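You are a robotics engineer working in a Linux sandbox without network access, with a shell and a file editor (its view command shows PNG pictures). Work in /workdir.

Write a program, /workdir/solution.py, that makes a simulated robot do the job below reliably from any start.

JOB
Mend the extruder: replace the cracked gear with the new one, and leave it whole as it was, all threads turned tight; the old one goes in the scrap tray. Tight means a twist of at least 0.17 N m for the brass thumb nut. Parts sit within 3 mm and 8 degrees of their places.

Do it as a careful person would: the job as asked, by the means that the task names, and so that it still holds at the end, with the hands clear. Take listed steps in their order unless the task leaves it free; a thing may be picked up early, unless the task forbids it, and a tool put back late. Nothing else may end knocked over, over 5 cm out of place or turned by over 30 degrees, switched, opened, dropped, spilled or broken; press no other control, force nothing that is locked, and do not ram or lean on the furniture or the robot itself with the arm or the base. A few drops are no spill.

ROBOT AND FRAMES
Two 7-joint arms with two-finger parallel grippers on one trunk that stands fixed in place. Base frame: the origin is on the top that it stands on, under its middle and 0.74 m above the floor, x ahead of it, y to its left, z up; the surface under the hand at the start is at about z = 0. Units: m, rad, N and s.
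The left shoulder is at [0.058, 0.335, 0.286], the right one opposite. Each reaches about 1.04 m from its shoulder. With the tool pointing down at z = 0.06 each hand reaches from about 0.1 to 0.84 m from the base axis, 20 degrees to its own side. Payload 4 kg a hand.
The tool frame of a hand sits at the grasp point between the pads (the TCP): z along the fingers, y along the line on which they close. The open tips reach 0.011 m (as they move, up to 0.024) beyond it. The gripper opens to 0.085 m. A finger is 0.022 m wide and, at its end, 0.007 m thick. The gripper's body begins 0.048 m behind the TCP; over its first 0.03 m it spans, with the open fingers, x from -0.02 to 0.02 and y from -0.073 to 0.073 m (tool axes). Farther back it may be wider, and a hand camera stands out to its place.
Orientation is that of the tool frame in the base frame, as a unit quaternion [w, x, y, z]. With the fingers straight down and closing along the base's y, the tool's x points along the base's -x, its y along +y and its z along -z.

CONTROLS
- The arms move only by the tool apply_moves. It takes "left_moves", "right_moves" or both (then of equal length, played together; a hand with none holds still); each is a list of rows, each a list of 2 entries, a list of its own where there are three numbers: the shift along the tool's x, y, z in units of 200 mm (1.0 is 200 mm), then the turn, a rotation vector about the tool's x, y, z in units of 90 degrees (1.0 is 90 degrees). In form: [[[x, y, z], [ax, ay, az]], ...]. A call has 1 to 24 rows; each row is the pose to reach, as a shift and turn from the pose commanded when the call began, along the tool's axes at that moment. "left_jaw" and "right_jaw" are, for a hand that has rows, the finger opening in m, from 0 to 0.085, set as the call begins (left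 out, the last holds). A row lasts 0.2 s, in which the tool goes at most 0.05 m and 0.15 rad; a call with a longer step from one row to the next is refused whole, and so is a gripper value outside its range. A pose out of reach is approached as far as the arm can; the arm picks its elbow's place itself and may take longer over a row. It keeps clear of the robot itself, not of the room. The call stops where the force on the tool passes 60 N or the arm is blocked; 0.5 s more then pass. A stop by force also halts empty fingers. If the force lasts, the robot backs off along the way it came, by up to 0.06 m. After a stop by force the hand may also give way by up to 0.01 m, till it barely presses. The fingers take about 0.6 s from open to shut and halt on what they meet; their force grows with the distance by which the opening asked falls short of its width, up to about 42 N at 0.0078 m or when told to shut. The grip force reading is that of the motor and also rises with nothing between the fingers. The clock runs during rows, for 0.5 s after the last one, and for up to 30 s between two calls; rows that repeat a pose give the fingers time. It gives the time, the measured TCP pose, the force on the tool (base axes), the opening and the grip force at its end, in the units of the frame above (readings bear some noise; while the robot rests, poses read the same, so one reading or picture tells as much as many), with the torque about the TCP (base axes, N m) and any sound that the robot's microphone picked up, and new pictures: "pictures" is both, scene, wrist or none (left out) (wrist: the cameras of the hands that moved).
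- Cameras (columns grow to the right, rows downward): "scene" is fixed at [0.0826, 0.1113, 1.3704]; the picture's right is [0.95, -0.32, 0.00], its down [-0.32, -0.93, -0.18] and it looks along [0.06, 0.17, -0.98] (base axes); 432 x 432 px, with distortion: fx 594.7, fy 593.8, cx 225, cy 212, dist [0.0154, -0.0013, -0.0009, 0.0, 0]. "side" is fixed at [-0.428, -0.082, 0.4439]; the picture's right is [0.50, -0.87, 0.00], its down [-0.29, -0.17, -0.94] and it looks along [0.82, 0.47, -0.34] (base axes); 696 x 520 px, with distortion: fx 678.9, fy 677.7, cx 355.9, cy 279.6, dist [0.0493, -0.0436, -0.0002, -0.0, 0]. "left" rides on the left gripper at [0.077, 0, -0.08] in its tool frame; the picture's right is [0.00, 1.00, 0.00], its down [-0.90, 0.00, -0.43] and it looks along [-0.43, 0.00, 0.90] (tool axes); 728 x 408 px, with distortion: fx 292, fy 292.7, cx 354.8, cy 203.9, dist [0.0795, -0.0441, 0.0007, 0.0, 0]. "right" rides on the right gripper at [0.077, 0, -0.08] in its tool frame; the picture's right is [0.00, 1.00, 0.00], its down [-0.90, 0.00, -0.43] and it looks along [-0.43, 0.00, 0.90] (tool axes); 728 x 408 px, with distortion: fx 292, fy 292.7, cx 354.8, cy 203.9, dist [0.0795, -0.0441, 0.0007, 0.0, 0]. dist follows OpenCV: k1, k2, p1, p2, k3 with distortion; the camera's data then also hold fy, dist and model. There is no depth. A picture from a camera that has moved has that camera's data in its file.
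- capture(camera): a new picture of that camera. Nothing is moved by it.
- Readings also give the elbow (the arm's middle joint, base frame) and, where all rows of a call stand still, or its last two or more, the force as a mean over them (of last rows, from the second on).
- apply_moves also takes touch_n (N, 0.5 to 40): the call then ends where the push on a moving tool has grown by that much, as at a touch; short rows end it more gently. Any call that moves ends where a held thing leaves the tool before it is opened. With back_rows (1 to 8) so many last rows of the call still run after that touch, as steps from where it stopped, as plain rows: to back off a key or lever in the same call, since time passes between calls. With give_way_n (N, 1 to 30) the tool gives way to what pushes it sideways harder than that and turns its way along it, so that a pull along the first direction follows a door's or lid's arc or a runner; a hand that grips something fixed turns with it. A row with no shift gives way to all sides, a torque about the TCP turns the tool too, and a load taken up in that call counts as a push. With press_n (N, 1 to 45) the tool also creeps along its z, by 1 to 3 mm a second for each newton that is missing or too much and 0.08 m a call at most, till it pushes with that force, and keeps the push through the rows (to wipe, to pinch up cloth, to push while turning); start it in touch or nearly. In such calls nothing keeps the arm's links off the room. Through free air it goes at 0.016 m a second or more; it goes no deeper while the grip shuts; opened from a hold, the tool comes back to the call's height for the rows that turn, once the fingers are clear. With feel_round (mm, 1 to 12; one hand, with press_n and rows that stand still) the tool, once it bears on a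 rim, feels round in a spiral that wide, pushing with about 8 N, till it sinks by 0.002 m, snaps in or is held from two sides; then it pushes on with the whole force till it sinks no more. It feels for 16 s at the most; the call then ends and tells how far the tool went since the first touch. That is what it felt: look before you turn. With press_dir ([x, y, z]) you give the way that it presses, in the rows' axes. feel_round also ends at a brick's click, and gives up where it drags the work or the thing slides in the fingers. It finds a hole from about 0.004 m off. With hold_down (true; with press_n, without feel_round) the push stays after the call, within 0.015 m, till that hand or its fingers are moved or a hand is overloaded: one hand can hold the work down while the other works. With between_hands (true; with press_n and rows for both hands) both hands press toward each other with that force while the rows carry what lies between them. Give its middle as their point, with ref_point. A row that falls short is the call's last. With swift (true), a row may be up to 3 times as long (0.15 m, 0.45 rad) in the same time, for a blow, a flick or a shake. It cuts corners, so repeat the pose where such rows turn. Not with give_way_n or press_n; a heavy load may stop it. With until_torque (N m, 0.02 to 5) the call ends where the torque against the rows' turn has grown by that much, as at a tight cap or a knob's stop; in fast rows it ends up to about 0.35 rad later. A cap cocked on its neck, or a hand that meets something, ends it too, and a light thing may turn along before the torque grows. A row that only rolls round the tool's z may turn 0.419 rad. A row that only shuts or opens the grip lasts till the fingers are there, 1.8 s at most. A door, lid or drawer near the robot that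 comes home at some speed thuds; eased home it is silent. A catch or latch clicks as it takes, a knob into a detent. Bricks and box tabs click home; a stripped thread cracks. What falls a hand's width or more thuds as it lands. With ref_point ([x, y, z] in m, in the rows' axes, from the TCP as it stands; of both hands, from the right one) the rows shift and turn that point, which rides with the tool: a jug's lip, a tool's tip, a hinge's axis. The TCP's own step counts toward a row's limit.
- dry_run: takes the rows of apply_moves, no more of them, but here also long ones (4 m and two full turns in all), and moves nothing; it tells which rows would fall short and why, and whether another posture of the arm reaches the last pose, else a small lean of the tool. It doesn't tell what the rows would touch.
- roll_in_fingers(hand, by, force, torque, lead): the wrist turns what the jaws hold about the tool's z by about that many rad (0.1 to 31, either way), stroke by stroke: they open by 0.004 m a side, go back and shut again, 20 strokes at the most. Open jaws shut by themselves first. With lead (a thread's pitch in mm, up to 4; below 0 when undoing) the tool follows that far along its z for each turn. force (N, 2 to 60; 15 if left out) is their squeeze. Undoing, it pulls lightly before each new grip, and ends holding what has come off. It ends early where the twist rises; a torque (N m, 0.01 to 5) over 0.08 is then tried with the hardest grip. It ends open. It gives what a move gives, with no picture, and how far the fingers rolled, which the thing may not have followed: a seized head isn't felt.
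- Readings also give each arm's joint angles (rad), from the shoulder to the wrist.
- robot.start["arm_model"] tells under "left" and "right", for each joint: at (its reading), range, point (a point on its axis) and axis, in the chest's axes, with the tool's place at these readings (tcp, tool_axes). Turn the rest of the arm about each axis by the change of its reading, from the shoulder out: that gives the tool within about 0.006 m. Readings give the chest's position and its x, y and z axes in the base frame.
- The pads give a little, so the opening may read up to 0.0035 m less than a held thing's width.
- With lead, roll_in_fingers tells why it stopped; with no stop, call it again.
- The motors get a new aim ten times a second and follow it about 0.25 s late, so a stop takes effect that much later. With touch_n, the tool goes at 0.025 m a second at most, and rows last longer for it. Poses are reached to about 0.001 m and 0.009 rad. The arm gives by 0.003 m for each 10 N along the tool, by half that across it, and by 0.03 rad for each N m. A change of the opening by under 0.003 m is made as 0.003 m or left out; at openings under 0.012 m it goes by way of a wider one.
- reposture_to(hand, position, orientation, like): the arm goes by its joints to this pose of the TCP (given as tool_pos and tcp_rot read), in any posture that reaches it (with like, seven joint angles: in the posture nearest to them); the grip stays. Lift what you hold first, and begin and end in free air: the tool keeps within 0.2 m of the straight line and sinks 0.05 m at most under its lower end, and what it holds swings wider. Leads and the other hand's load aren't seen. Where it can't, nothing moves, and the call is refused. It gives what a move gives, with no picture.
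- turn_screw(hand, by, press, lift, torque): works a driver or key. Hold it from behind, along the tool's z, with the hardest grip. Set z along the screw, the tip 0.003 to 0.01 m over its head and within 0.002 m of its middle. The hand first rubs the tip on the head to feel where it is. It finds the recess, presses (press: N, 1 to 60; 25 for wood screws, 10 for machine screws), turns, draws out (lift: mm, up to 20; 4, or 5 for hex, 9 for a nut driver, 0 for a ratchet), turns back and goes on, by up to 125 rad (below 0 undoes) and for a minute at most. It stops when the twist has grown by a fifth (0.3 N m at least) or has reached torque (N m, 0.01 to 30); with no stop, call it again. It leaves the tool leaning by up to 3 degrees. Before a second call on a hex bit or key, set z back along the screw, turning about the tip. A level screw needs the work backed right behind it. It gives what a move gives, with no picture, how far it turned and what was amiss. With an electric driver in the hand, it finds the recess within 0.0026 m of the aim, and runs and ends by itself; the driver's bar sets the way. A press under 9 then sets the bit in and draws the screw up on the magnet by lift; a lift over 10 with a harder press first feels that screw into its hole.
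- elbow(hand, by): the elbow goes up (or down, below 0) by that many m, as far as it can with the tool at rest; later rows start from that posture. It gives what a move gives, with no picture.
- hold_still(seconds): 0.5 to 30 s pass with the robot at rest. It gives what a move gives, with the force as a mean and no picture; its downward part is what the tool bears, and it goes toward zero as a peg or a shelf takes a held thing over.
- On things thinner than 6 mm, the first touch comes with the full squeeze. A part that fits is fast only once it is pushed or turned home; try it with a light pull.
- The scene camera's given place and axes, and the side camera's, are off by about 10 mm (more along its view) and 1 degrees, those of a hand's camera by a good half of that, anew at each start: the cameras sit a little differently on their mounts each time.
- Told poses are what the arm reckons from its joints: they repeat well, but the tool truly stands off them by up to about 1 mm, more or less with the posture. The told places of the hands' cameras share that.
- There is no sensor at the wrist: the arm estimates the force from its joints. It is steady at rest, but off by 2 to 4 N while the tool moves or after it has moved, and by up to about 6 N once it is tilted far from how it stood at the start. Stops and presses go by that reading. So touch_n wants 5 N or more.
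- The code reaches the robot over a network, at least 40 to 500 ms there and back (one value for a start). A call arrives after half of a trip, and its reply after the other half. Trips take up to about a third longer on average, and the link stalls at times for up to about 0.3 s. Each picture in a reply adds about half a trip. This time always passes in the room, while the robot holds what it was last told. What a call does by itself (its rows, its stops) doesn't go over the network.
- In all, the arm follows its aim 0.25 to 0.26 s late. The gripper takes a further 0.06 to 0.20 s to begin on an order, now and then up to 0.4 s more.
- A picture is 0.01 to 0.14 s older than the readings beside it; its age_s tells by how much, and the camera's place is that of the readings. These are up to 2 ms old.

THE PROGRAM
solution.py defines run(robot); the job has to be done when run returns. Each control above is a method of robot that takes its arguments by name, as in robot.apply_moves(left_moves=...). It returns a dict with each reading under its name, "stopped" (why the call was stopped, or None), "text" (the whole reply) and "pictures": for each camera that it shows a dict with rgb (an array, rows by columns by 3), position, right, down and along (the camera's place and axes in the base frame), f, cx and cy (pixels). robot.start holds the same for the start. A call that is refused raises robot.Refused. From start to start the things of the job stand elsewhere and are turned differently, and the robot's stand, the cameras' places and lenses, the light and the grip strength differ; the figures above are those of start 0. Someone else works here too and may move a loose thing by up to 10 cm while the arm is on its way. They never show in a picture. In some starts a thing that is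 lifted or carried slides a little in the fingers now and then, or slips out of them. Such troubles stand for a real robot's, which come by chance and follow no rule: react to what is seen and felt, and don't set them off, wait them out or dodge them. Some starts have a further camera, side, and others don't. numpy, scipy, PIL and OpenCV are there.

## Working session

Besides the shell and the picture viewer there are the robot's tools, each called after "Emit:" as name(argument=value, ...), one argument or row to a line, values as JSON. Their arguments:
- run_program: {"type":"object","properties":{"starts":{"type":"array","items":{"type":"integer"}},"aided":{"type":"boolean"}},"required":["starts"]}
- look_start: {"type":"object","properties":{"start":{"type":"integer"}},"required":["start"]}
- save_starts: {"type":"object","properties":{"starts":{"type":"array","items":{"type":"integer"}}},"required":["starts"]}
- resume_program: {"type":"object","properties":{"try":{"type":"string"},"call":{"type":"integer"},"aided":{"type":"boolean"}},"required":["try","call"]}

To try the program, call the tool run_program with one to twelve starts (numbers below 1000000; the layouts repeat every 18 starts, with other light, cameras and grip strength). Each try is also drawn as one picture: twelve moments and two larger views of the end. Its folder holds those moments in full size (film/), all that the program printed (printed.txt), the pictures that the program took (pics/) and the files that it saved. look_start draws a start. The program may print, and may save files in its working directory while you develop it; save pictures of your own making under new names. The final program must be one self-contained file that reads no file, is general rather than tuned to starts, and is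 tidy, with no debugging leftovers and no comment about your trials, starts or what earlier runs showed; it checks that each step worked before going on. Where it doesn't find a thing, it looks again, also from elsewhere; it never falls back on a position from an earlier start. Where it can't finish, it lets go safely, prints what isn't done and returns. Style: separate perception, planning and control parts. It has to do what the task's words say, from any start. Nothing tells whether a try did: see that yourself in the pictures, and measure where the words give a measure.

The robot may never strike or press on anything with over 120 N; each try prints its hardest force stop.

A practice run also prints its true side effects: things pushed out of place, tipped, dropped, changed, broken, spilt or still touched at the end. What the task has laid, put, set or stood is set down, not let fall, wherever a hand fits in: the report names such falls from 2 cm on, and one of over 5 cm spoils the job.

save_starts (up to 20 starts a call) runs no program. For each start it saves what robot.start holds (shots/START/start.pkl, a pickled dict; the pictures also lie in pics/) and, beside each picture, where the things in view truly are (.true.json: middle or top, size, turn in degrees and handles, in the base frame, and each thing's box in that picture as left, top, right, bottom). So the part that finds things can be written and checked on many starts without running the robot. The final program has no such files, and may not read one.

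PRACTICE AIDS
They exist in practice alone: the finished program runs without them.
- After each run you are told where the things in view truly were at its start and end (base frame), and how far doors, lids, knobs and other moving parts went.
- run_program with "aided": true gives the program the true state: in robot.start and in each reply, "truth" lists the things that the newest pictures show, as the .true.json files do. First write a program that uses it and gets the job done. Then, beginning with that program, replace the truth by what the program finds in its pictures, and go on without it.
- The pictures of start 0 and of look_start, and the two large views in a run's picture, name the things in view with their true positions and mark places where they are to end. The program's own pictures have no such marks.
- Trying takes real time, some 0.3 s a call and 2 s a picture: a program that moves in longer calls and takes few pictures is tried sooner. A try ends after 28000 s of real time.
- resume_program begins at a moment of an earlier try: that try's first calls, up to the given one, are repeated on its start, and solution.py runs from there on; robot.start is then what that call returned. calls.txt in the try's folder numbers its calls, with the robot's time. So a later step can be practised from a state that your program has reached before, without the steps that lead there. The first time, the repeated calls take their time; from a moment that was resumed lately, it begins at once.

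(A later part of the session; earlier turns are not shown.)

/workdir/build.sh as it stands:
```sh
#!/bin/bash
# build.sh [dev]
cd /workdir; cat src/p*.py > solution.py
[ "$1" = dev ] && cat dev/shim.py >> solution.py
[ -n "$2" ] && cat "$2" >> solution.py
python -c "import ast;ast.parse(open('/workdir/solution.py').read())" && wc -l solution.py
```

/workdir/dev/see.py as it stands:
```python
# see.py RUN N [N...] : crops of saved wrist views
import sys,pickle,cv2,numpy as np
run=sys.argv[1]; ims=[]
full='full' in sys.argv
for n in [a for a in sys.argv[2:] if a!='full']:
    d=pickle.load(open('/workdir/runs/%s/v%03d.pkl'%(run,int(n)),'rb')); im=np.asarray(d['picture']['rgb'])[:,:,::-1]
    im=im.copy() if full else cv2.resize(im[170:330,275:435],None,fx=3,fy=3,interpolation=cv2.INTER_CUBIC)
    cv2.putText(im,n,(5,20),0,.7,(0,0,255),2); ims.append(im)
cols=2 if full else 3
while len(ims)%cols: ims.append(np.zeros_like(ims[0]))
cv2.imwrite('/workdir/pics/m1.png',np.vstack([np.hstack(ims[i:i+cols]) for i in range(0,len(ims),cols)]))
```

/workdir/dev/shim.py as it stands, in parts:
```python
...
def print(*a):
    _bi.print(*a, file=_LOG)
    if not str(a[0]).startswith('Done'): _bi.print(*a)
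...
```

View /workdir/pics/m1.png

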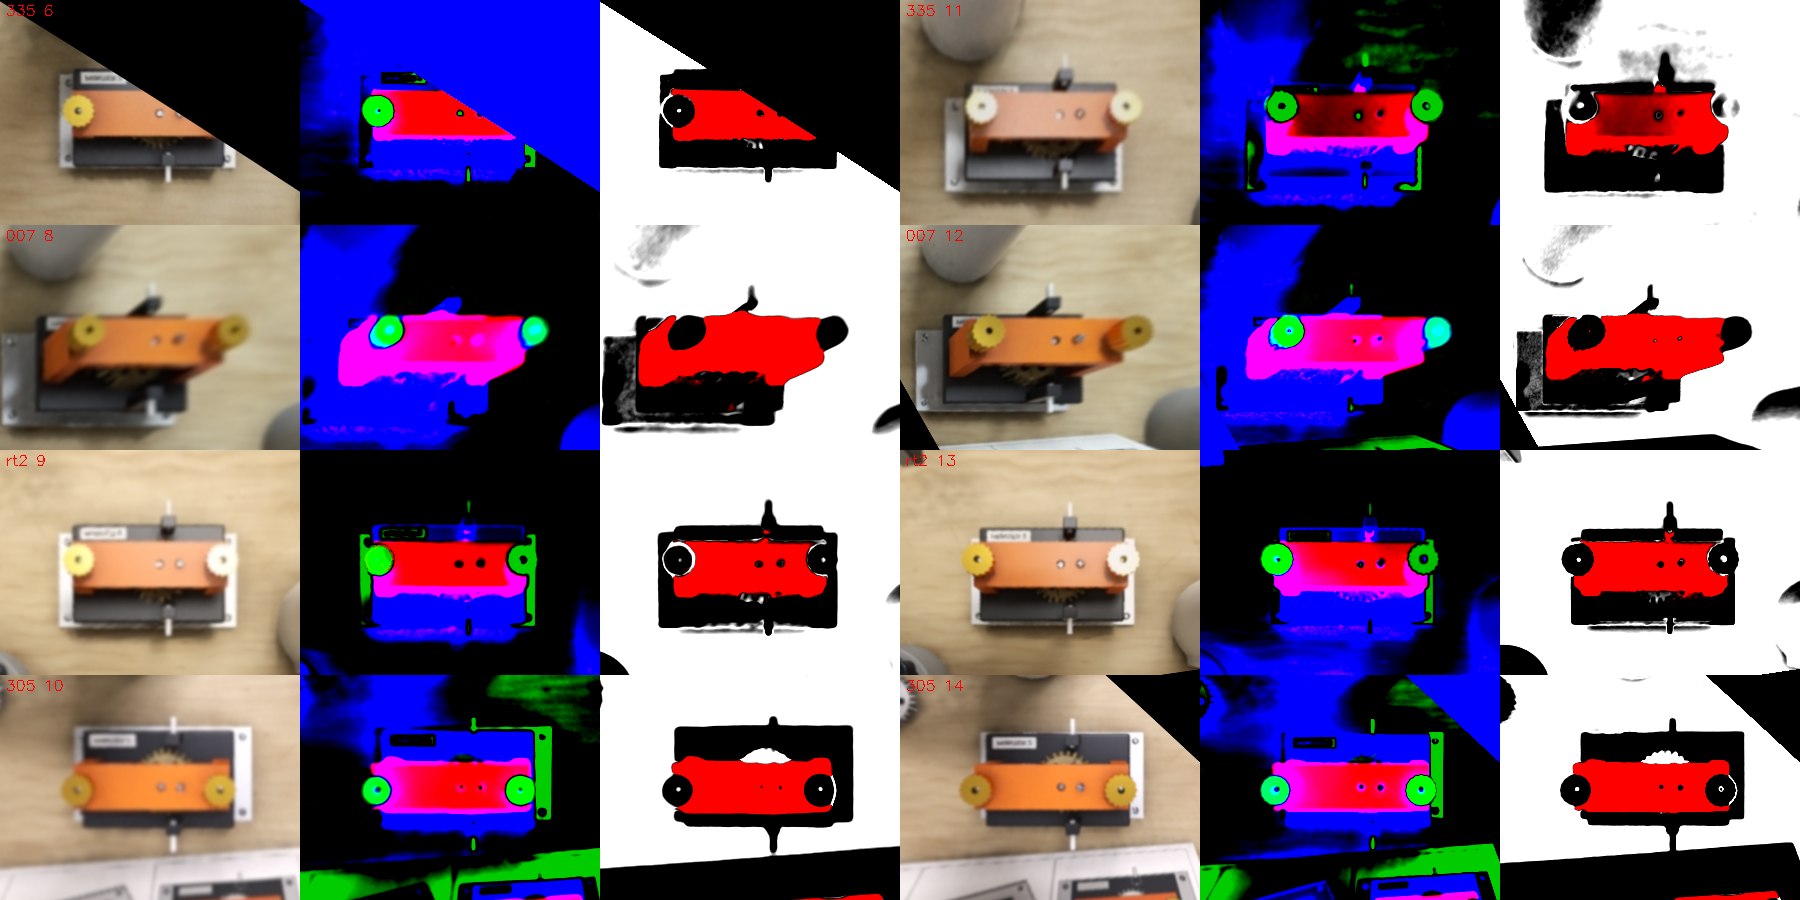

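```bash
cd /workdir/dev; cat > t54.py <<'EOF'
# low tails of logged scores
import glob,re,collections,numpy as np,sys
T=collections.defaultdict(list)
for p in sorted(glob.glob('/workdir/runs/*/log.txt')):
    run=p.split('/')[-2]
    if int(run[:3])<int(sys.argv[1]): continue
    where=n=None
    for l in open(p):
        m=re.match(r'#(\d+) capture (\w+) (\S+)',l)
        if m: n=m[1]; where=m[3].split('<')[0] if m[2]!='scene' else None; continue
        if not where: continue
        m=re.match(r'\s+(locate|in hand|sits_at|take_measured) ([a-z ]+?) (NONE|[\d.]+)',l)
        if m and m[2]!='leaflet': T[(where,m[1],m[2])].append((0 if m[3]=='NONE' else float(m[3]),run.replace('_start','_')+'#'+n))
        m=re.match(r'\s+search ([a-z ]+?) reach (0.003|0.02|0.035|0.04) score ([\d.]+)',l)
        if m and m[1]!='leaflet': T[(where,'s'+m[2],m[1])].append((float(m[3]),run.replace('_start','_')+'#'+n))
for k,v in sorted(T.items()):
    if k[0]=='circle': continue
    v.sort(); print(*k,len(v),'med %.2f'%np.median([a for a,b in v]),' '.join('%.2f:%s'%x for x in v[:3]))
EOF
python t54.py 37
```

```text
look in hand idler bridge 60 med 0.83 0.59:037_109#194 0.62:041_315#283 0.66:041_323#263
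look in hand new gear 66 med 0.55 0.28:043_1004#220 0.38:052_347#170 0.41:038_301#175
look in hand thumb nut 116 med 0.68 0.41:041_323#279 0.44:038_304#197 0.49:037_208#255
look locate cracked gear 231 med 0.79 0.00:037_206#170 0.00:037_208#173 0.00:038_300#199
look locate extruder 409 med 0.67 0.00:038_304#26 0.00:038_304#29 0.00:038_309#16
look locate idler bridge 127 med 0.78 0.00:038_305#233 0.00:045_331#222 0.00:045_331#222
look locate new gear 90 med 0.75 0.00:038_302#219 0.00:041_315#241 0.61:045_333#220
look locate scrap tray 117 med 0.54 0.35:041_318#231 0.35:041_323#179 0.36:038_305#182
look locate thumb nut 244 med 0.71 0.00:038_301#327 0.00:038_301#327 0.00:041_314#200
look s0.003 cracked gear 60 med 0.86 0.33:052_346#149 0.39:052_346#163 0.41:052_346#141
look s0.003 idler bridge 81 med 0.64 0.06:045_335#190 0.12:045_335#190 0.17:045_335#190
look s0.003 new gear 60 med 0.88 0.04:052_341#263 0.04:052_341#263 0.04:052_341#263
look s0.003 thumb nut 149 med 0.97 0.00:037_101#288 0.00:038_300#97 0.00:045_331#456
look s0.02 cracked gear 23 med 0.98 0.84:041_324#155 0.87:038_302#160 0.90:041_315#169
look s0.02 idler bridge 56 med 0.94 0.48:052_346#138 0.57:038_311#129 0.60:052_343#136
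look s0.02 thumb nut 114 med 1.00 0.75:038_302#85 0.76:038_302#131 0.76:052_346#124
look s0.035 cracked gear 205 med 0.97 0.00:041_318#189 0.00:052_342#166 0.00:052_342#169
look s0.035 extruder 348 med 0.48 0.03:052_337#31 0.04:052_346#16 0.07:052_346#30
look s0.035 idler bridge 68 med 0.94 0.10:052_347#229 0.17:045_331#222 0.34:038_305#233
look s0.035 new gear 88 med 1.00 0.02:041_315#241 0.14:038_302#219 0.62:038_300#235
look s0.035 thumb nut 127 med 1.00 0.00:038_301#327 0.00:041_314#200 0.00:045_1004#333
look s0.04 gear 56 med 1.00 0.87:045_326#172 0.88:038_313#194 0.88:045_331#194
look s0.04 scrap tray 117 med 0.54 0.35:041_318#231 0.35:041_323#179 0.36:038_305#182
look sits_at idler bridge 81 med 0.64 0.00:045_335#190 0.00:045_335#190 0.22:045_335#190
look sits_at new gear 60 med 0.63 0.00:052_341#263 0.00:052_341#263 0.00:052_341#263
look sits_at thumb nut 149 med 0.61 0.00:037_101#253 0.00:037_101#253 0.00:037_101#253
look take_measured cracked gear 79 med 0.53 0.26:052_344#160 0.33:038_305#134 0.37:038_308#162
look take_measured idler bridge 118 med 0.57 0.34:052_346#130 0.35:037_235#129 0.39:041_316#123
look take_measured new gear 84 med 0.57 0.40:045_331#201 0.40:045_333#224 0.41:038_306#208
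look take_measured thumb nut 239 med 0.68 0.49:043_1007#79 0.49:045_326#305 0.51:038_308#320
```

```bash
cd /workdir/dev; sed -i "s/where=m\[3\].split('<')\[0\]/where=m[3].split('<')[1]/" t54.py; python t54.py 37 | grep "put_on s\|fetch s\|take_off"; python see.py 052_start347 229 170 full; cp ../pics/m1.png ../pics/m2.png; python see.py 038_start305 233 134 full; python -c "
import cv2,numpy as np
cv2.imwrite('../pics/m1.png',np.vstack([cv2.imread('../pics/m2.png'),cv2.imread('../pics/m1.png')]))"
```

```text
fetch s0.035 cracked gear 49 med 0.97 0.08:052_342#182 0.11:041_318#200 0.30:052_341#177
fetch s0.035 idler bridge 68 med 0.94 0.10:052_347#229 0.17:045_331#222 0.34:038_305#233
fetch s0.035 new gear 88 med 1.00 0.02:041_315#241 0.14:038_302#219 0.62:038_300#235
fetch s0.035 thumb nut 127 med 1.00 0.00:038_301#327 0.00:041_314#200 0.00:045_1004#333
put_on s0.003 idler bridge 57 med 0.67 0.41:038_305#252 0.43:041_315#288 0.45:045_333#271
put_on s0.003 new gear 57 med 0.89 0.75:045_331#211 0.77:038_313#210 0.78:045_334#237
put_on s0.003 thumb nut 116 med 1.00 0.80:037_109#286 0.80:037_206#314 0.80:037_229#321
put_on sits_at idler bridge 57 med 0.65 0.49:037_109#200 0.50:041_315#288 0.52:037_208#244
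put_on sits_at new gear 57 med 0.64 0.51:045_1004#228 0.52:052_344#189 0.53:038_302#251
put_on sits_at thumb nut 116 med 0.62 0.45:052_342#411 0.46:037_109#286 0.50:038_304#272
take_off locate cracked gear 23 med 0.80 0.69:041_315#169 0.72:037_101#146 0.74:038_305#142
take_off locate idler bridge 56 med 0.78 0.59:037_109#145 0.61:041_315#150 0.62:038_305#127
take_off locate thumb nut 114 med 0.70 0.41:038_305#72 0.50:037_109#88 0.54:041_319#82
take_off s0.02 cracked gear 23 med 0.98 0.84:041_324#155 0.87:038_302#160 0.90:041_315#169
take_off s0.02 idler bridge 56 med 0.94 0.48:052_346#138 0.57:038_311#129 0.60:052_343#136
take_off s0.02 thumb nut 114 med 1.00 0.75:038_302#85 0.76:038_302#131 0.76:052_346#124
```

View /workdir/pics/m1.png

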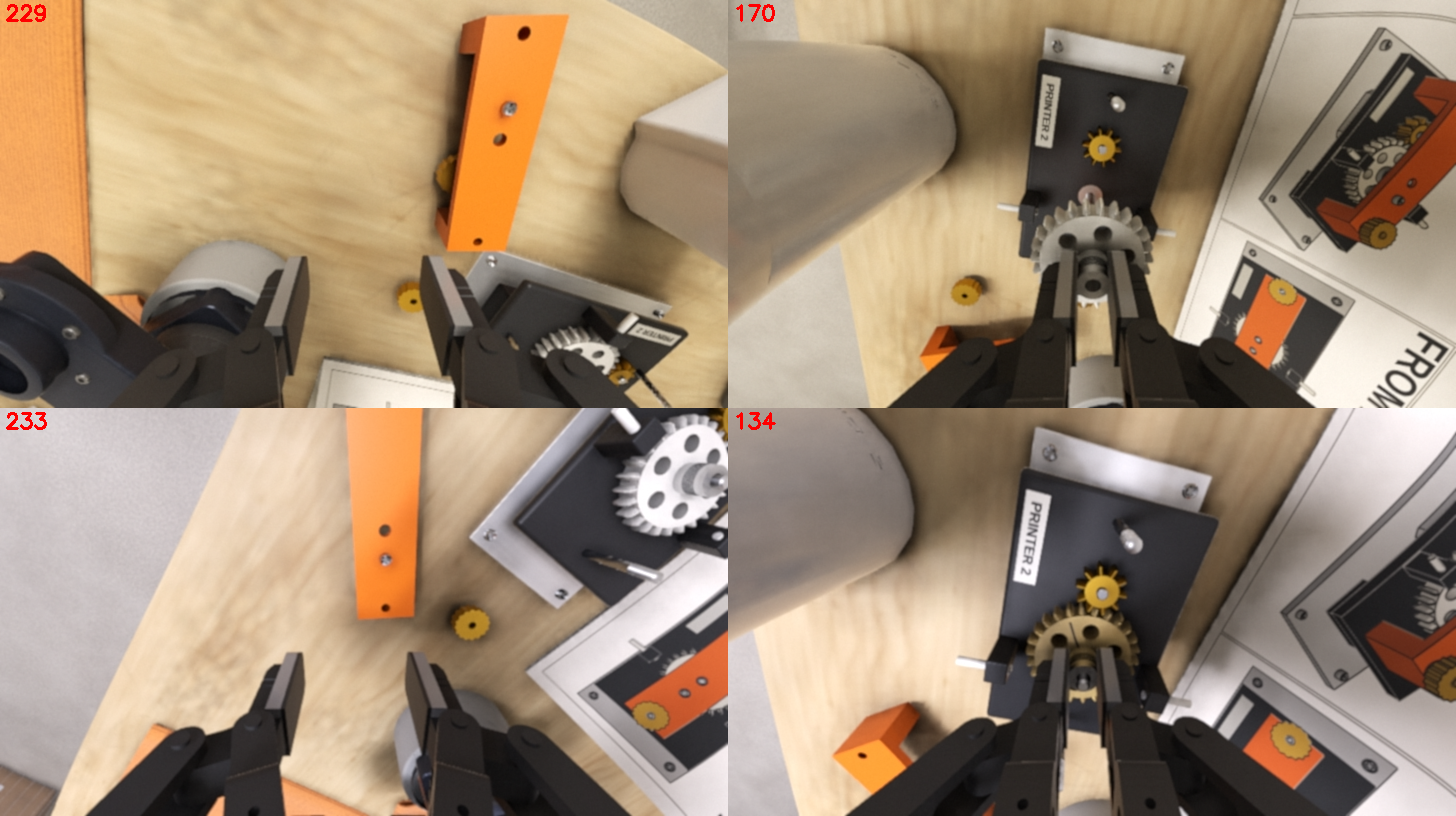

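```bash
cd /workdir; python dev/lint.py 120 v; ./build.sh dev
```

```text
2854 solution.py
```

Emit:
run_program(
  starts=[346,349,350,351,352,353,354,355,356,358,359,360],
  aided=true,
)

```text
start 346: the program ran to its end; ended at 819 s after 412 calls; force stops 0; side effects: none; picture: runs/053_start346/film.png
truly, at the start (base frame, m): gear middle [0.322, 0.285, 0.013], turned -19.0 degrees; idler bridge middle [0.105, 0.2, 0.055], turned -137.0 degrees; brass thumb nut middle [0.146, 0.238, 0.078], turned -137.0 degrees; brass thumb nut middle [0.065, 0.161, 0.078], turned -137.0 degrees; cracked gear middle [0.099, 0.194, 0.052], turned -137.0 degrees; tray top [0.205, 0.404, 0.004], turned 66.0 degrees; leaflet middle [0.475, 0.076, 0.133], turned -128.0 degrees; scrap tray middle [0.205, 0.404, 0.015], turned 66.0 degrees
truly, at the end (base frame, m): gear middle [0.1, 0.194, 0.052], turned -108.0 degrees; idler bridge middle [0.105, 0.199, 0.055], turned -137.0 degrees; brass thumb nut middle [0.146, 0.238, 0.078], turned 37.0 degrees; brass thumb nut middle [0.065, 0.161, 0.078], turned -83.0 degrees; cracked gear middle [0.206, 0.404, 0.017], turned -98.0 degrees; tray top [0.205, 0.404, 0.004], turned 66.0 degrees; leaflet middle [0.475, 0.076, 0.133], turned -128.0 degrees
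(412) real 1436 s, cpu 26 s, calls 412, pictures 60 [0.071, 0.085, 0.085]

start 349: the program ran to its end; ended at 1036 s after 525 calls; force stops 0; side effects: none; picture: runs/053_start349/film.png
truly, at the start (base frame, m): gear middle [0.124, 0.066, 0.013], turned 128.0 degrees; idler bridge middle [0.088, 0.19, 0.055], turned 97.0 degrees; brass thumb nut middle [0.094, 0.135, 0.078], turned 97.0 degrees; brass thumb nut middle [0.081, 0.246, 0.078], turned 97.0 degrees; cracked gear middle [0.087, 0.198, 0.052], turned 97.0 degrees; tray top [0.122, -0.196, 0.004], turned 91.0 degrees
truly, at the end (base frame, m): gear middle [0.087, 0.198, 0.052], turned 27.0 degrees; idler bridge middle [0.088, 0.19, 0.055], turned 97.0 degrees; brass thumb nut middle [0.094, 0.135, 0.078], turned 103.0 degrees; brass thumb nut middle [0.081, 0.246, 0.078], turned 57.0 degrees; cracked gear middle [0.125, -0.195, 0.017], turned 157.0 degrees; tray top [0.122, -0.196, 0.004], turned 91.0 degrees; orange t-shirt middle [-0.05, 0.708, 0.002], its own corners (two of the hem, then the upper outer ends) [[0.161, 0.9, 0.002], [0.2, 0.569, 0.002], [-0.135, 0.444, 0.003], [-0.194, 0.945, 0.003]], the middle of its top edge [-0.251, 0.684, 0.002], 100% lying open
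(200) TROUBLE Dropped the new gear slipped out of the fingers
(239) VERDICT recovered new gear from 200  0.49/t2/z1 0.52/t0/z-0
(525) real 1875 s, cpu 48 s, calls 525, pictures 70 [0.071, 0.085, 0.085]

start 350: the program ran to its end; ended at 748 s after 381 calls; force stops 0; side effects: none; picture: runs/053_start350/film.png
truly, at the start (base frame, m): gear middle [0.256, 0.318, 0.013], turned -19.0 degrees; idler bridge middle [0.098, 0.187, 0.055], turned -137.0 degrees; brass thumb nut middle [0.139, 0.225, 0.078], turned -137.0 degrees; brass thumb nut middle [0.057, 0.149, 0.078], turned -137.0 degrees; cracked gear middle [0.092, 0.181, 0.052], turned -137.0 degrees; tray top [0.382, 0.477, 0.004], turned -121.0 degrees; leaflet middle [0.384, 0.033, 0.133], turned -133.0 degrees; scrap tray middle [0.382, 0.477, 0.015], turned -121.0 degrees
truly, at the end (base frame, m): gear middle [0.093, 0.181, 0.052], turned -53.0 degrees; idler bridge middle [0.098, 0.187, 0.055], turned -137.0 degrees; brass thumb nut middle [0.139, 0.225, 0.078], turned 148.0 degrees; brass thumb nut middle [0.057, 0.149, 0.078], turned -80.0 degrees; cracked gear middle [0.382, 0.477, 0.017], turned 142.0 degrees; tray top [0.382, 0.477, 0.004], turned -121.0 degrees; leaflet middle [0.384, 0.033, 0.133], turned -133.0 degrees
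(381) real 1333 s, cpu 26 s, calls 381, pictures 58 [0.071, 0.085, 0.085]

start 351: the program ran to its end; ended at 907 s after 506 calls; force stops 0; side effects: none; picture: runs/053_start351/film.png
truly, at the start (base frame, m): gear middle [0.235, 0.461, 0.013], turned 74.0 degrees; idler bridge middle [0.088, 0.2, 0.055], turned -138.0 degrees; brass thumb nut middle [0.13, 0.237, 0.078], turned -138.0 degrees; brass thumb nut middle [0.046, 0.162, 0.078], turned -138.0 degrees; cracked gear middle [0.082, 0.194, 0.052], turned -138.0 degrees; tray top [0.475, 0.441, 0.004], turned -138.0 degrees; leaflet middle [0.454, 0.079, 0.133], turned -132.0 degrees; scrap tray middle [0.475, 0.441, 0.015], turned -138.0 degrees
truly, at the end (base frame, m): gear middle [0.082, 0.195, 0.052], turned -28.0 degrees; idler bridge middle [0.088, 0.2, 0.055], turned -138.0 degrees; brass thumb nut middle [0.13, 0.237, 0.078], turned 56.0 degrees; brass thumb nut middle [0.046, 0.162, 0.078], turned -84.0 degrees; cracked gear middle [0.477, 0.44, 0.017], turned -136.0 degrees; tray top [0.475, 0.441, 0.004], turned -138.0 degrees; leaflet middle [0.454, 0.079, 0.133], turned -132.0 degrees
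(222) VERDICT recovered cracked gear from 207  0.61/t0/z1
(506) real 1545 s, cpu 48 s, calls 506, pictures 74 [0.071, 0.085, 0.085]

start 352: the program ran to its end; ended at 1063 s after 473 calls; force stops 0; side effects: none; picture: runs/053_start352/film.png
truly, at the start (base frame, m): gear middle [0.265, 0.386, 0.013], turned 40.0 degrees; idler bridge middle [0.116, 0.201, 0.055], turned -140.0 degrees; brass thumb nut middle [0.159, 0.236, 0.078], turned -140.0 degrees; brass thumb nut middle [0.073, 0.165, 0.078], turned -140.0 degrees; cracked gear middle [0.11, 0.195, 0.052], turned -140.0 degrees; tray top [0.441, 0.472, 0.004], turned -140.0 degrees; leaflet middle [0.451, 0.074, 0.133], turned -150.0 degrees; scrap tray middle [0.441, 0.472, 0.015], turned -140.0 degrees
truly, at the end (base frame, m): gear middle [0.11, 0.196, 0.052], turned -99.0 degrees; idler bridge middle [0.115, 0.201, 0.055], turned -140.0 degrees; brass thumb nut middle [0.159, 0.236, 0.078], turned -170.0 degrees; brass thumb nut middle [0.073, 0.165, 0.078], turned -96.0 degrees; cracked gear middle [0.44, 0.472, 0.017], turned -132.0 degrees; tray top [0.441, 0.472, 0.004], turned -140.0 degrees; leaflet middle [0.451, 0.074, 0.133], turned -150.0 degrees
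(473) real 1807 s, cpu 44 s, calls 473, pictures 75 [0.071, 0.085, 0.085]

start 353: the program ran to its end; ended at 1018 s after 553 calls; force stops 0; side effects: none; picture: runs/053_start353/film.png
truly, at the start (base frame, m): gear middle [0.269, 0.313, 0.013], turned -177.0 degrees; idler bridge middle [0.101, 0.192, 0.055], turned -138.0 degrees; brass thumb nut middle [0.142, 0.23, 0.078], turned -138.0 degrees; brass thumb nut middle [0.059, 0.155, 0.078], turned -138.0 degrees; cracked gear middle [0.095, 0.187, 0.052], turned -138.0 degrees; tray top [0.483, 0.452, 0.004], turned -155.0 degrees; leaflet middle [0.371, -0.017, 0.133], turned -154.0 degrees; scrap tray middle [0.483, 0.452, 0.015], turned -155.0 degrees
truly, at the end (base frame, m): gear middle [0.094, 0.187, 0.052], turned 153.0 degrees; idler bridge middle [0.101, 0.193, 0.055], turned -138.0 degrees; brass thumb nut middle [0.142, 0.23, 0.078], turned 135.0 degrees; brass thumb nut middle [0.059, 0.155, 0.078], turned -83.0 degrees; cracked gear middle [0.484, 0.453, 0.017], turned -132.0 degrees; tray top [0.483, 0.452, 0.004], turned -155.0 degrees; leaflet middle [0.371, -0.017, 0.133], turned -154.0 degrees
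(126) TROUBLE Dropped the idler bridge slipped out of the fingers
(191) VERDICT recovered idler bridge from 126  1.12/t180/z0 0.99/t91/z-0 1.08/t0/z0
(319) TROUBLE Dropped the thumb nut slipped out of the fingers
(334) VERDICT recovered thumb nut from 319  0.85/t0/z-1
(553) real 1804 s, cpu 100 s, calls 553, pictures 92 [0.071, 0.085, 0.085]

start 354: the program ran to its end; ended at 1027 s after 496 calls; force stops 0; side effects: none; picture: runs/053_start354/film.png
truly, at the start (base frame, m): gear middle [0.321, 0.417, 0.013], turned 56.0 degrees; idler bridge middle [0.085, 0.183, 0.055], turned -136.0 degrees; brass thumb nut middle [0.125, 0.222, 0.078], turned -136.0 degrees; brass thumb nut middle [0.044, 0.145, 0.078], turned -136.0 degrees; cracked gear middle [0.079, 0.178, 0.052], turned -136.0 degrees; tray top [0.4, 0.537, 0.004], turned -117.0 degrees; leaflet middle [0.403, 0.181, 0.133], turned -133.0 degrees; scrap tray middle [0.4, 0.537, 0.015], turned -117.0 degrees
truly, at the end (base frame, m): gear middle [0.079, 0.178, 0.052], turned 2.0 degrees; idler bridge middle [0.084, 0.183, 0.055], turned -136.0 degrees; brass thumb nut middle [0.125, 0.222, 0.078], turned -105.0 degrees; brass thumb nut middle [0.044, 0.145, 0.078], turned -76.0 degrees; cracked gear middle [0.398, 0.537, 0.017], turned 144.0 degrees; tray top [0.4, 0.537, 0.004], turned -117.0 degrees; leaflet middle [0.403, 0.181, 0.133], turned -133.0 degrees
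(496) real 1787 s, cpu 53 s, calls 496, pictures 72 [0.071, 0.085, 0.085]

start 355: the simulator could not run this start; take another

start 356: the program ran to its end; ended at 966 s after 467 calls; force stops 0; side effects: none; picture: runs/053_start356/film.png
truly, at the start (base frame, m): gear middle [0.193, 0.335, 0.013], turned 122.0 degrees; idler bridge middle [0.111, 0.221, 0.055], turned -138.0 degrees; brass thumb nut middle [0.153, 0.258, 0.078], turned -138.0 degrees; brass thumb nut middle [0.07, 0.183, 0.078], turned -138.0 degrees; cracked gear middle [0.106, 0.215, 0.052], turned -138.0 degrees; tray top [0.462, 0.517, 0.004], turned -111.0 degrees; leaflet middle [0.443, 0.073, 0.133], turned -130.0 degrees; scrap tray middle [0.462, 0.517, 0.015], turned -111.0 degrees
truly, at the end (base frame, m): gear middle [0.106, 0.216, 0.052], turned 42.0 degrees; idler bridge middle [0.112, 0.221, 0.055], turned -138.0 degrees; brass thumb nut middle [0.153, 0.258, 0.078], turned 134.0 degrees; brass thumb nut middle [0.07, 0.183, 0.078], turned 67.0 degrees; cracked gear middle [0.461, 0.517, 0.017], turned -145.0 degrees; tray top [0.462, 0.517, 0.004], turned -111.0 degrees; leaflet middle [0.443, 0.073, 0.133], turned -130.0 degrees
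(467) real 1691 s, cpu 34 s, calls 467, pictures 68 [0.071, 0.085, 0.085]

start 358: the program ran to its end; ended at 795 s after 448 calls; force stops 0; side effects: none; picture: runs/053_start358/film.png
truly, at the start (base frame, m): gear middle [0.286, 0.322, 0.013], turned -24.0 degrees; idler bridge middle [0.082, 0.17, 0.055], turned -134.0 degrees; brass thumb nut middle [0.121, 0.21, 0.078], turned -134.0 degrees; brass thumb nut middle [0.042, 0.13, 0.078], turned -134.0 degrees; cracked gear middle [0.076, 0.164, 0.052], turned -134.0 degrees; tray top [0.298, 0.477, 0.004], turned -50.0 degrees; leaflet middle [0.436, 0.014, 0.133], turned -140.0 degrees; scrap tray middle [0.298, 0.477, 0.015], turned -50.0 degrees
truly, at the end (base frame, m): gear middle [0.076, 0.165, 0.052], turned -37.0 degrees; idler bridge middle [0.082, 0.171, 0.055], turned -134.0 degrees; brass thumb nut middle [0.121, 0.21, 0.078], turned 57.0 degrees; brass thumb nut middle [0.042, 0.13, 0.078], turned 91.0 degrees; cracked gear middle [0.296, 0.477, 0.017], turned 141.0 degrees; tray top [0.298, 0.477, 0.004], turned -50.0 degrees; leaflet middle [0.436, 0.014, 0.133], turned -140.0 degrees
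(197) TROUBLE Dropped the thumb nut slipped out of the fingers
(223) TROUBLE Dropped the thumb nut slipped out of the fingers
(237) VERDICT recovered thumb nut from 197  0.92/t180/z0 0.96/t0/z0
(448) real 1400 s, cpu 45 s, calls 448, pictures 70 [0.071, 0.085, 0.085]

start 359: the program ran to its end; ended at 1256 s after 565 calls; force stops 0; side effects: none; picture: runs/053_start359/film.png
truly, at the start (base frame, m): gear middle [0.218, 0.37, 0.013], turned -134.0 degrees; idler bridge middle [0.13, 0.196, 0.055], turned -141.0 degrees; brass thumb nut middle [0.173, 0.232, 0.078], turned -141.0 degrees; brass thumb nut middle [0.087, 0.16, 0.078], turned -141.0 degrees; cracked gear middle [0.124, 0.191, 0.052], turned -141.0 degrees; tray top [0.543, 0.424, 0.004], turned -159.0 degrees; leaflet middle [0.297, 0.098, 0.133], turned -145.0 degrees; scrap tray middle [0.543, 0.424, 0.015], turned -159.0 degrees
truly, at the end (base frame, m): gear middle [0.124, 0.191, 0.052], turned -126.0 degrees; idler bridge middle [0.13, 0.197, 0.055], turned -141.0 degrees; brass thumb nut middle [0.173, 0.232, 0.078], turned -128.0 degrees; brass thumb nut middle [0.087, 0.16, 0.078], turned -140.0 degrees; cracked gear middle [0.541, 0.425, 0.017], turned -153.0 degrees; tray top [0.543, 0.424, 0.004], turned -159.0 degrees; leaflet middle [0.297, 0.098, 0.133], turned -145.0 degrees
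(128) TROUBLE Dropped the idler bridge slipped out of the fingers
(143) VERDICT recovered idler bridge from 128  1.06/t0/z0
(156) TROUBLE Dropped the cracked gear slipped out of the fingers
(171) VERDICT recovered cracked gear from 156  0.68/t0/z-1
(247) VERDICT recovered cracked gear from 234  0.62/t0/z0
(263) TROUBLE Dropped the cracked gear slipped out of the fingers
(280) VERDICT recovered cracked gear from 263  0.57/t0/z0
(565) real 2249 s, cpu 136 s, calls 565, pictures 92 [0.071, 0.085, 0.085]

start 360: the program ran to its end; ended at 848 s after 468 calls; force stops 0; side effects: none; picture: runs/053_start360/film.png
truly, at the start (base frame, m): gear middle [0.214, 0.373, 0.013], turned 35.0 degrees; idler bridge middle [0.115, 0.212, 0.055], turned -137.0 degrees; brass thumb nut middle [0.156, 0.25, 0.078], turned -137.0 degrees; brass thumb nut middle [0.074, 0.173, 0.078], turned -137.0 degrees; cracked gear middle [0.109, 0.206, 0.052], turned -137.0 degrees; tray top [0.499, 0.463, 0.004], turned -125.0 degrees; leaflet middle [0.416, 0.049, 0.133], turned -127.0 degrees; scrap tray middle [0.499, 0.463, 0.015], turned -125.0 degrees
truly, at the end (base frame, m): gear middle [0.109, 0.207, 0.052], turned 56.0 degrees; idler bridge middle [0.115, 0.212, 0.055], turned -137.0 degrees; brass thumb nut middle [0.156, 0.25, 0.078], turned 161.0 degrees; brass thumb nut middle [0.074, 0.173, 0.078], turned -144.0 degrees; cracked gear middle [0.499, 0.462, 0.017], turned -145.0 degrees; tray top [0.499, 0.463, 0.004], turned -125.0 degrees; leaflet middle [0.416, 0.049, 0.133], turned -127.0 degrees
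(468) real 1519 s, cpu 34 s, calls 468, pictures 70 [0.071, 0.085, 0.085]
```

```bash
cd /workdir; rm -rf src_053; cp -r src src_053
```

```text
(no output)
```

Emit:
run_program(
  starts=[361,362,363,364,365,366,367,368,369,370,371,373],
  aided=true,
)

```text
start 361: the program ran to its end; ended at 864 s after 414 calls; force stops 0; side effects: none; picture: runs/054_start361/film.png
truly, at the start (base frame, m): gear middle [0.224, 0.301, 0.013], turned 129.0 degrees; idler bridge middle [0.043, 0.148, 0.055], turned -129.0 degrees; brass thumb nut middle [0.078, 0.192, 0.078], turned -129.0 degrees; brass thumb nut middle [0.007, 0.105, 0.078], turned -129.0 degrees; cracked gear middle [0.038, 0.142, 0.052], turned -129.0 degrees; tray top [0.239, 0.458, 0.004], turned 11.0 degrees; leaflet middle [0.399, 0.039, 0.133], turned -124.0 degrees; scrap tray middle [0.239, 0.458, 0.015], turned 11.0 degrees
truly, at the end (base frame, m): gear middle [0.037, 0.142, 0.052], turned 133.0 degrees; idler bridge middle [0.042, 0.148, 0.055], turned -129.0 degrees; brass thumb nut middle [0.078, 0.192, 0.078], turned -173.0 degrees; brass thumb nut middle [0.007, 0.105, 0.078], turned -91.0 degrees; cracked gear middle [0.238, 0.459, 0.017], turned 153.0 degrees; tray top [0.239, 0.458, 0.004], turned 11.0 degrees; leaflet middle [0.399, 0.039, 0.133], turned -124.0 degrees
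(414) real 1606 s, cpu 27 s, calls 414, pictures 62 [0.071, 0.085, 0.085]

start 362: the program ran to its end; ended at 955 s after 438 calls; force stops 0; side effects: none; picture: runs/054_start362/film.png
truly, at the start (base frame, m): gear middle [0.217, -0.046, 0.013], turned 86.0 degrees; idler bridge middle [0.108, 0.161, 0.055], turned 93.0 degrees; brass thumb nut middle [0.111, 0.105, 0.078], turned 93.0 degrees; brass thumb nut middle [0.106, 0.217, 0.078], turned 93.0 degrees; cracked gear middle [0.108, 0.169, 0.052], turned 93.0 degrees; tray top [0.107, -0.182, 0.004], turned -160.0 degrees; scrap tray middle [0.107, -0.182, 0.015], turned -160.0 degrees
truly, at the end (base frame, m): gear middle [0.107, 0.169, 0.052], turned 93.0 degrees; idler bridge middle [0.108, 0.161, 0.055], turned 92.0 degrees; brass thumb nut middle [0.111, 0.105, 0.078], turned 143.0 degrees; brass thumb nut middle [0.106, 0.217, 0.078], turned -128.0 degrees; cracked gear middle [0.109, -0.181, 0.017], turned 110.0 degrees; tray top [0.107, -0.182, 0.004], turned -160.0 degrees; orange t-shirt middle [0.008, 0.687, 0.002], its own corners (two of the hem, then the upper outer ends) [[0.232, 0.864, 0.002], [0.247, 0.531, 0.002], [-0.095, 0.43, 0.003], [-0.118, 0.934, 0.003]], the middle of its top edge [-0.194, 0.678, 0.002], 100% lying open
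(438) real 1679 s, cpu 26 s, calls 438, pictures 60 [0.071, 0.085, 0.085]

start 363: the program ran to its end; ended at 857 s after 392 calls; force stops 0; side effects: none; picture: runs/054_start363/film.png
truly, at the start (base frame, m): gear middle [0.231, 0.235, 0.013], turned -16.0 degrees; idler bridge middle [0.07, 0.167, 0.055], turned -134.0 degrees; brass thumb nut middle [0.108, 0.207, 0.078], turned -134.0 degrees; brass thumb nut middle [0.031, 0.126, 0.078], turned -134.0 degrees; cracked gear middle [0.064, 0.161, 0.052], turned -134.0 degrees; tray top [0.171, 0.445, 0.004], turned -127.0 degrees; leaflet middle [0.351, -0.022, 0.133], turned -150.0 degrees; scrap tray middle [0.171, 0.445, 0.015], turned -127.0 degrees
truly, at the end (base frame, m): gear middle [0.064, 0.161, 0.052], turned -22.0 degrees; idler bridge middle [0.07, 0.166, 0.055], turned -134.0 degrees; brass thumb nut middle [0.108, 0.207, 0.078], turned 90.0 degrees; brass thumb nut middle [0.031, 0.126, 0.078], turned -78.0 degrees; cracked gear middle [0.17, 0.446, 0.017], turned 172.0 degrees; tray top [0.171, 0.445, 0.004], turned -127.0 degrees; leaflet middle [0.351, -0.022, 0.133], turned -150.0 degrees
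(392) real 1552 s, cpu 28 s, calls 392, pictures 58 [0.071, 0.085, 0.085]

start 364: the program ran to its end; ended at 810 s after 407 calls; force stops 0; side effects: none; picture: runs/054_start364/film.png
truly, at the start (base frame, m): gear middle [0.322, 0.285, 0.013], turned -19.0 degrees; idler bridge middle [0.105, 0.2, 0.055], turned -137.0 degrees; brass thumb nut middle [0.146, 0.238, 0.078], turned -137.0 degrees; brass thumb nut middle [0.065, 0.161, 0.078], turned -137.0 degrees; cracked gear middle [0.099, 0.194, 0.052], turned -137.0 degrees; tray top [0.205, 0.404, 0.004], turned 66.0 degrees; leaflet middle [0.475, 0.076, 0.133], turned -128.0 degrees; scrap tray middle [0.205, 0.404, 0.015], turned 66.0 degrees
truly, at the end (base frame, m): gear middle [0.099, 0.194, 0.052], turned -41.0 degrees; idler bridge middle [0.105, 0.2, 0.055], turned -136.0 degrees; brass thumb nut middle [0.146, 0.238, 0.078], turned 106.0 degrees; brass thumb nut middle [0.065, 0.161, 0.078], turned -85.0 degrees; cracked gear middle [0.205, 0.405, 0.017], turned -128.0 degrees; tray top [0.205, 0.404, 0.004], turned 66.0 degrees; leaflet middle [0.475, 0.076, 0.133], turned -128.0 degrees
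(407) real 1534 s, cpu 27 s, calls 407, pictures 60 [0.071, 0.085, 0.085]

start 365: the program ran to its end; ended at 859 s after 430 calls; force stops 0; side effects: none; picture: runs/054_start365/film.png
truly, at the start (base frame, m): gear middle [0.259, 0.295, 0.013], turned 175.0 degrees; idler bridge middle [0.149, 0.212, 0.055], turned -140.0 degrees; brass thumb nut middle [0.192, 0.248, 0.078], turned -140.0 degrees; brass thumb nut middle [0.107, 0.175, 0.078], turned -140.0 degrees; cracked gear middle [0.143, 0.207, 0.052], turned -140.0 degrees; tray top [0.361, 0.421, 0.004], turned -105.0 degrees; leaflet middle [0.317, 0.098, 0.133], turned -135.0 degrees; scrap tray middle [0.361, 0.421, 0.015], turned -105.0 degrees
truly, at the end (base frame, m): gear middle [0.143, 0.206, 0.052], turned 124.0 degrees; idler bridge middle [0.15, 0.212, 0.055], turned -140.0 degrees; brass thumb nut middle [0.192, 0.248, 0.078], turned -80.0 degrees; brass thumb nut middle [0.107, 0.175, 0.078], turned -81.0 degrees; cracked gear middle [0.36, 0.422, 0.017], turned -107.0 degrees; tray top [0.361, 0.421, 0.004], turned -105.0 degrees; leaflet middle [0.317, 0.098, 0.133], turned -135.0 degrees
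(430) real 1605 s, cpu 27 s, calls 430, pictures 65 [0.071, 0.085, 0.085]

start 366: the program ran to its end; ended at 860 s after 395 calls; force stops 0; side effects: none; picture: runs/054_start366/film.png
truly, at the start (base frame, m): gear middle [0.139, 0.269, 0.013], turned 90.0 degrees; idler bridge middle [0.066, 0.157, 0.055], turned -133.0 degrees; brass thumb nut middle [0.105, 0.197, 0.078], turned -133.0 degrees; brass thumb nut middle [0.028, 0.116, 0.078], turned -133.0 degrees; cracked gear middle [0.061, 0.151, 0.052], turned -133.0 degrees; tray top [0.296, 0.346, 0.004], turned -54.0 degrees; leaflet middle [0.371, 0.043, 0.133], turned -123.0 degrees; scrap tray middle [0.296, 0.346, 0.015], turned -54.0 degrees
truly, at the end (base frame, m): gear middle [0.061, 0.151, 0.052], turned 73.0 degrees; idler bridge middle [0.066, 0.157, 0.055], turned -133.0 degrees; brass thumb nut middle [0.105, 0.197, 0.078], turned 39.0 degrees; brass thumb nut middle [0.028, 0.116, 0.078], turned -82.0 degrees; cracked gear middle [0.295, 0.347, 0.017], turned -138.0 degrees; tray top [0.296, 0.346, 0.004], turned -54.0 degrees; leaflet middle [0.371, 0.043, 0.133], turned -123.0 degrees
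(395) real 1588 s, cpu 27 s, calls 395, pictures 58 [0.071, 0.085, 0.085]

start 367: the program ran to its end; ended at 1138 s after 505 calls; force stops 0; side effects: none; picture: runs/054_start367/film.png
truly, at the start (base frame, m): gear middle [0.124, 0.066, 0.013], turned 128.0 degrees; idler bridge middle [0.088, 0.19, 0.055], turned 97.0 degrees; brass thumb nut middle [0.094, 0.135, 0.078], turned 97.0 degrees; brass thumb nut middle [0.081, 0.246, 0.078], turned 97.0 degrees; cracked gear middle [0.087, 0.198, 0.052], turned 97.0 degrees; tray top [0.122, -0.196, 0.004], turned 91.0 degrees
truly, at the end (base frame, m): gear middle [0.087, 0.198, 0.052], turned 40.0 degrees; idler bridge middle [0.088, 0.19, 0.055], turned 97.0 degrees; brass thumb nut middle [0.094, 0.135, 0.078], turned 156.0 degrees; brass thumb nut middle [0.081, 0.246, 0.078], turned 17.0 degrees; cracked gear middle [0.125, -0.195, 0.017], turned 178.0 degrees; tray top [0.122, -0.196, 0.004], turned 91.0 degrees; orange t-shirt middle [-0.05, 0.708, 0.002], its own corners (two of the hem, then the upper outer ends) [[0.161, 0.9, 0.002], [0.2, 0.569, 0.002], [-0.135, 0.444, 0.003], [-0.194, 0.945, 0.003]], the middle of its top edge [-0.251, 0.684, 0.002], 100% lying open
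(505) real 1974 s, cpu 26 s, calls 505, pictures 64 [0.071, 0.085, 0.085]

start 368: the program ran to its end; ended at 805 s after 389 calls; force stops 0; side effects: none; picture: runs/054_start368/film.png
truly, at the start (base frame, m): gear middle [0.256, 0.318, 0.013], turned -19.0 degrees; idler bridge middle [0.098, 0.187, 0.055], turned -137.0 degrees; brass thumb nut middle [0.139, 0.225, 0.078], turned -137.0 degrees; brass thumb nut middle [0.057, 0.149, 0.078], turned -137.0 degrees; cracked gear middle [0.092, 0.181, 0.052], turned -137.0 degrees; tray top [0.382, 0.477, 0.004], turned -121.0 degrees; leaflet middle [0.384, 0.033, 0.133], turned -133.0 degrees; scrap tray middle [0.382, 0.477, 0.015], turned -121.0 degrees
truly, at the end (base frame, m): gear middle [0.093, 0.181, 0.052], turned -52.0 degrees; idler bridge middle [0.099, 0.187, 0.055], turned -137.0 degrees; brass thumb nut middle [0.139, 0.225, 0.078], turned 154.0 degrees; brass thumb nut middle [0.057, 0.149, 0.078], turned -81.0 degrees; cracked gear middle [0.382, 0.475, 0.017], turned 142.0 degrees; tray top [0.382, 0.477, 0.004], turned -121.0 degrees; leaflet middle [0.384, 0.033, 0.133], turned -133.0 degrees
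(389) real 1496 s, cpu 26 s, calls 389, pictures 58 [0.071, 0.085, 0.085]

start 369: the program ran to its end; ended at 890 s after 465 calls; force stops 0; side effects: none; picture: runs/054_start369/film.png
truly, at the start (base frame, m): gear middle [0.235, 0.461, 0.013], turned 74.0 degrees; idler bridge middle [0.088, 0.2, 0.055], turned -138.0 degrees; brass thumb nut middle [0.13, 0.237, 0.078], turned -138.0 degrees; brass thumb nut middle [0.046, 0.162, 0.078], turned -138.0 degrees; cracked gear middle [0.082, 0.194, 0.052], turned -138.0 degrees; tray top [0.475, 0.441, 0.004], turned -138.0 degrees; leaflet middle [0.454, 0.079, 0.133], turned -132.0 degrees; scrap tray middle [0.475, 0.441, 0.015], turned -138.0 degrees
truly, at the end (base frame, m): gear middle [0.082, 0.195, 0.052], turned -27.0 degrees; idler bridge middle [0.088, 0.2, 0.055], turned -138.0 degrees; brass thumb nut middle [0.13, 0.237, 0.078], turned 51.0 degrees; brass thumb nut middle [0.046, 0.162, 0.078], turned -90.0 degrees; cracked gear middle [0.473, 0.441, 0.017], turned 133.0 degrees; tray top [0.475, 0.441, 0.004], turned -138.0 degrees; leaflet middle [0.454, 0.079, 0.133], turned -132.0 degrees
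(465) real 1622 s, cpu 32 s, calls 465, pictures 65 [0.071, 0.085, 0.085]

start 370: the program ran to its end; ended at 835 s after 457 calls; force stops 0; side effects: none; picture: runs/054_start370/film.png
truly, at the start (base frame, m): gear middle [0.265, 0.386, 0.013], turned 40.0 degrees; idler bridge middle [0.116, 0.201, 0.055], turned -140.0 degrees; brass thumb nut middle [0.159, 0.236, 0.078], turned -140.0 degrees; brass thumb nut middle [0.073, 0.165, 0.078], turned -140.0 degrees; cracked gear middle [0.11, 0.195, 0.052], turned -140.0 degrees; tray top [0.441, 0.472, 0.004], turned -140.0 degrees; leaflet middle [0.451, 0.074, 0.133], turned -150.0 degrees; scrap tray middle [0.441, 0.472, 0.015], turned -140.0 degrees
truly, at the end (base frame, m): gear middle [0.109, 0.196, 0.052], turned 38.0 degrees; idler bridge middle [0.116, 0.2, 0.055], turned -140.0 degrees; brass thumb nut middle [0.159, 0.236, 0.078], turned -154.0 degrees; brass thumb nut middle [0.073, 0.165, 0.078], turned -91.0 degrees; cracked gear middle [0.44, 0.472, 0.017], turned -143.0 degrees; tray top [0.441, 0.472, 0.004], turned -140.0 degrees; leaflet middle [0.451, 0.074, 0.133], turned -150.0 degrees
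(141) TROUBLE Dropped the cracked gear slipped out of the fingers
(155) VERDICT recovered cracked gear from 141  0.65/t0/z0
(457) real 1596 s, cpu 44 s, calls 457, pictures 73 [0.071, 0.085, 0.085]

start 371: the program ran to its end; ended at 814 s after 440 calls; force stops 0; side effects: none; picture: runs/054_start371/film.png
truly, at the start (base frame, m): gear middle [0.269, 0.313, 0.013], turned -177.0 degrees; idler bridge middle [0.101, 0.192, 0.055], turned -138.0 degrees; brass thumb nut middle [0.142, 0.23, 0.078], turned -138.0 degrees; brass thumb nut middle [0.059, 0.155, 0.078], turned -138.0 degrees; cracked gear middle [0.095, 0.187, 0.052], turned -138.0 degrees; tray top [0.483, 0.452, 0.004], turned -155.0 degrees; leaflet middle [0.371, -0.017, 0.133], turned -154.0 degrees; scrap tray middle [0.483, 0.452, 0.015], turned -155.0 degrees
truly, at the end (base frame, m): gear middle [0.095, 0.188, 0.052], turned 152.0 degrees; idler bridge middle [0.1, 0.193, 0.055], turned -138.0 degrees; brass thumb nut middle [0.142, 0.23, 0.078], turned 131.0 degrees; brass thumb nut middle [0.059, 0.155, 0.078], turned -91.0 degrees; cracked gear middle [0.481, 0.452, 0.017], turned -132.0 degrees; tray top [0.483, 0.452, 0.004], turned -155.0 degrees; leaflet middle [0.371, -0.017, 0.133], turned -154.0 degrees
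(440) real 1559 s, cpu 33 s, calls 440, pictures 70 [0.071, 0.085, 0.085]

start 373: the program ran to its end; ended at 909 s after 433 calls; force stops 0; side effects: none; picture: runs/054_start373/film.png
truly, at the start (base frame, m): gear middle [0.278, 0.334, 0.013], turned 109.0 degrees; idler bridge middle [0.067, 0.166, 0.055], turned -133.0 degrees; brass thumb nut middle [0.105, 0.207, 0.078], turned -133.0 degrees; brass thumb nut middle [0.029, 0.125, 0.078], turned -133.0 degrees; cracked gear middle [0.062, 0.16, 0.052], turned -133.0 degrees; tray top [0.241, 0.474, 0.004], turned -36.0 degrees; leaflet middle [0.353, 0.138, 0.133], turned -132.0 degrees; scrap tray middle [0.241, 0.474, 0.015], turned -36.0 degrees
truly, at the end (base frame, m): gear middle [0.062, 0.161, 0.052], turned 102.0 degrees; idler bridge middle [0.068, 0.167, 0.055], turned -133.0 degrees; brass thumb nut middle [0.105, 0.207, 0.078], turned -119.0 degrees; brass thumb nut middle [0.029, 0.125, 0.078], turned 109.0 degrees; cracked gear middle [0.24, 0.473, 0.017], turned 143.0 degrees; tray top [0.241, 0.474, 0.004], turned -36.0 degrees; leaflet middle [0.353, 0.138, 0.133], turned -132.0 degrees
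(433) real 1635 s, cpu 27 s, calls 433, pictures 62 [0.071, 0.085, 0.085]
```

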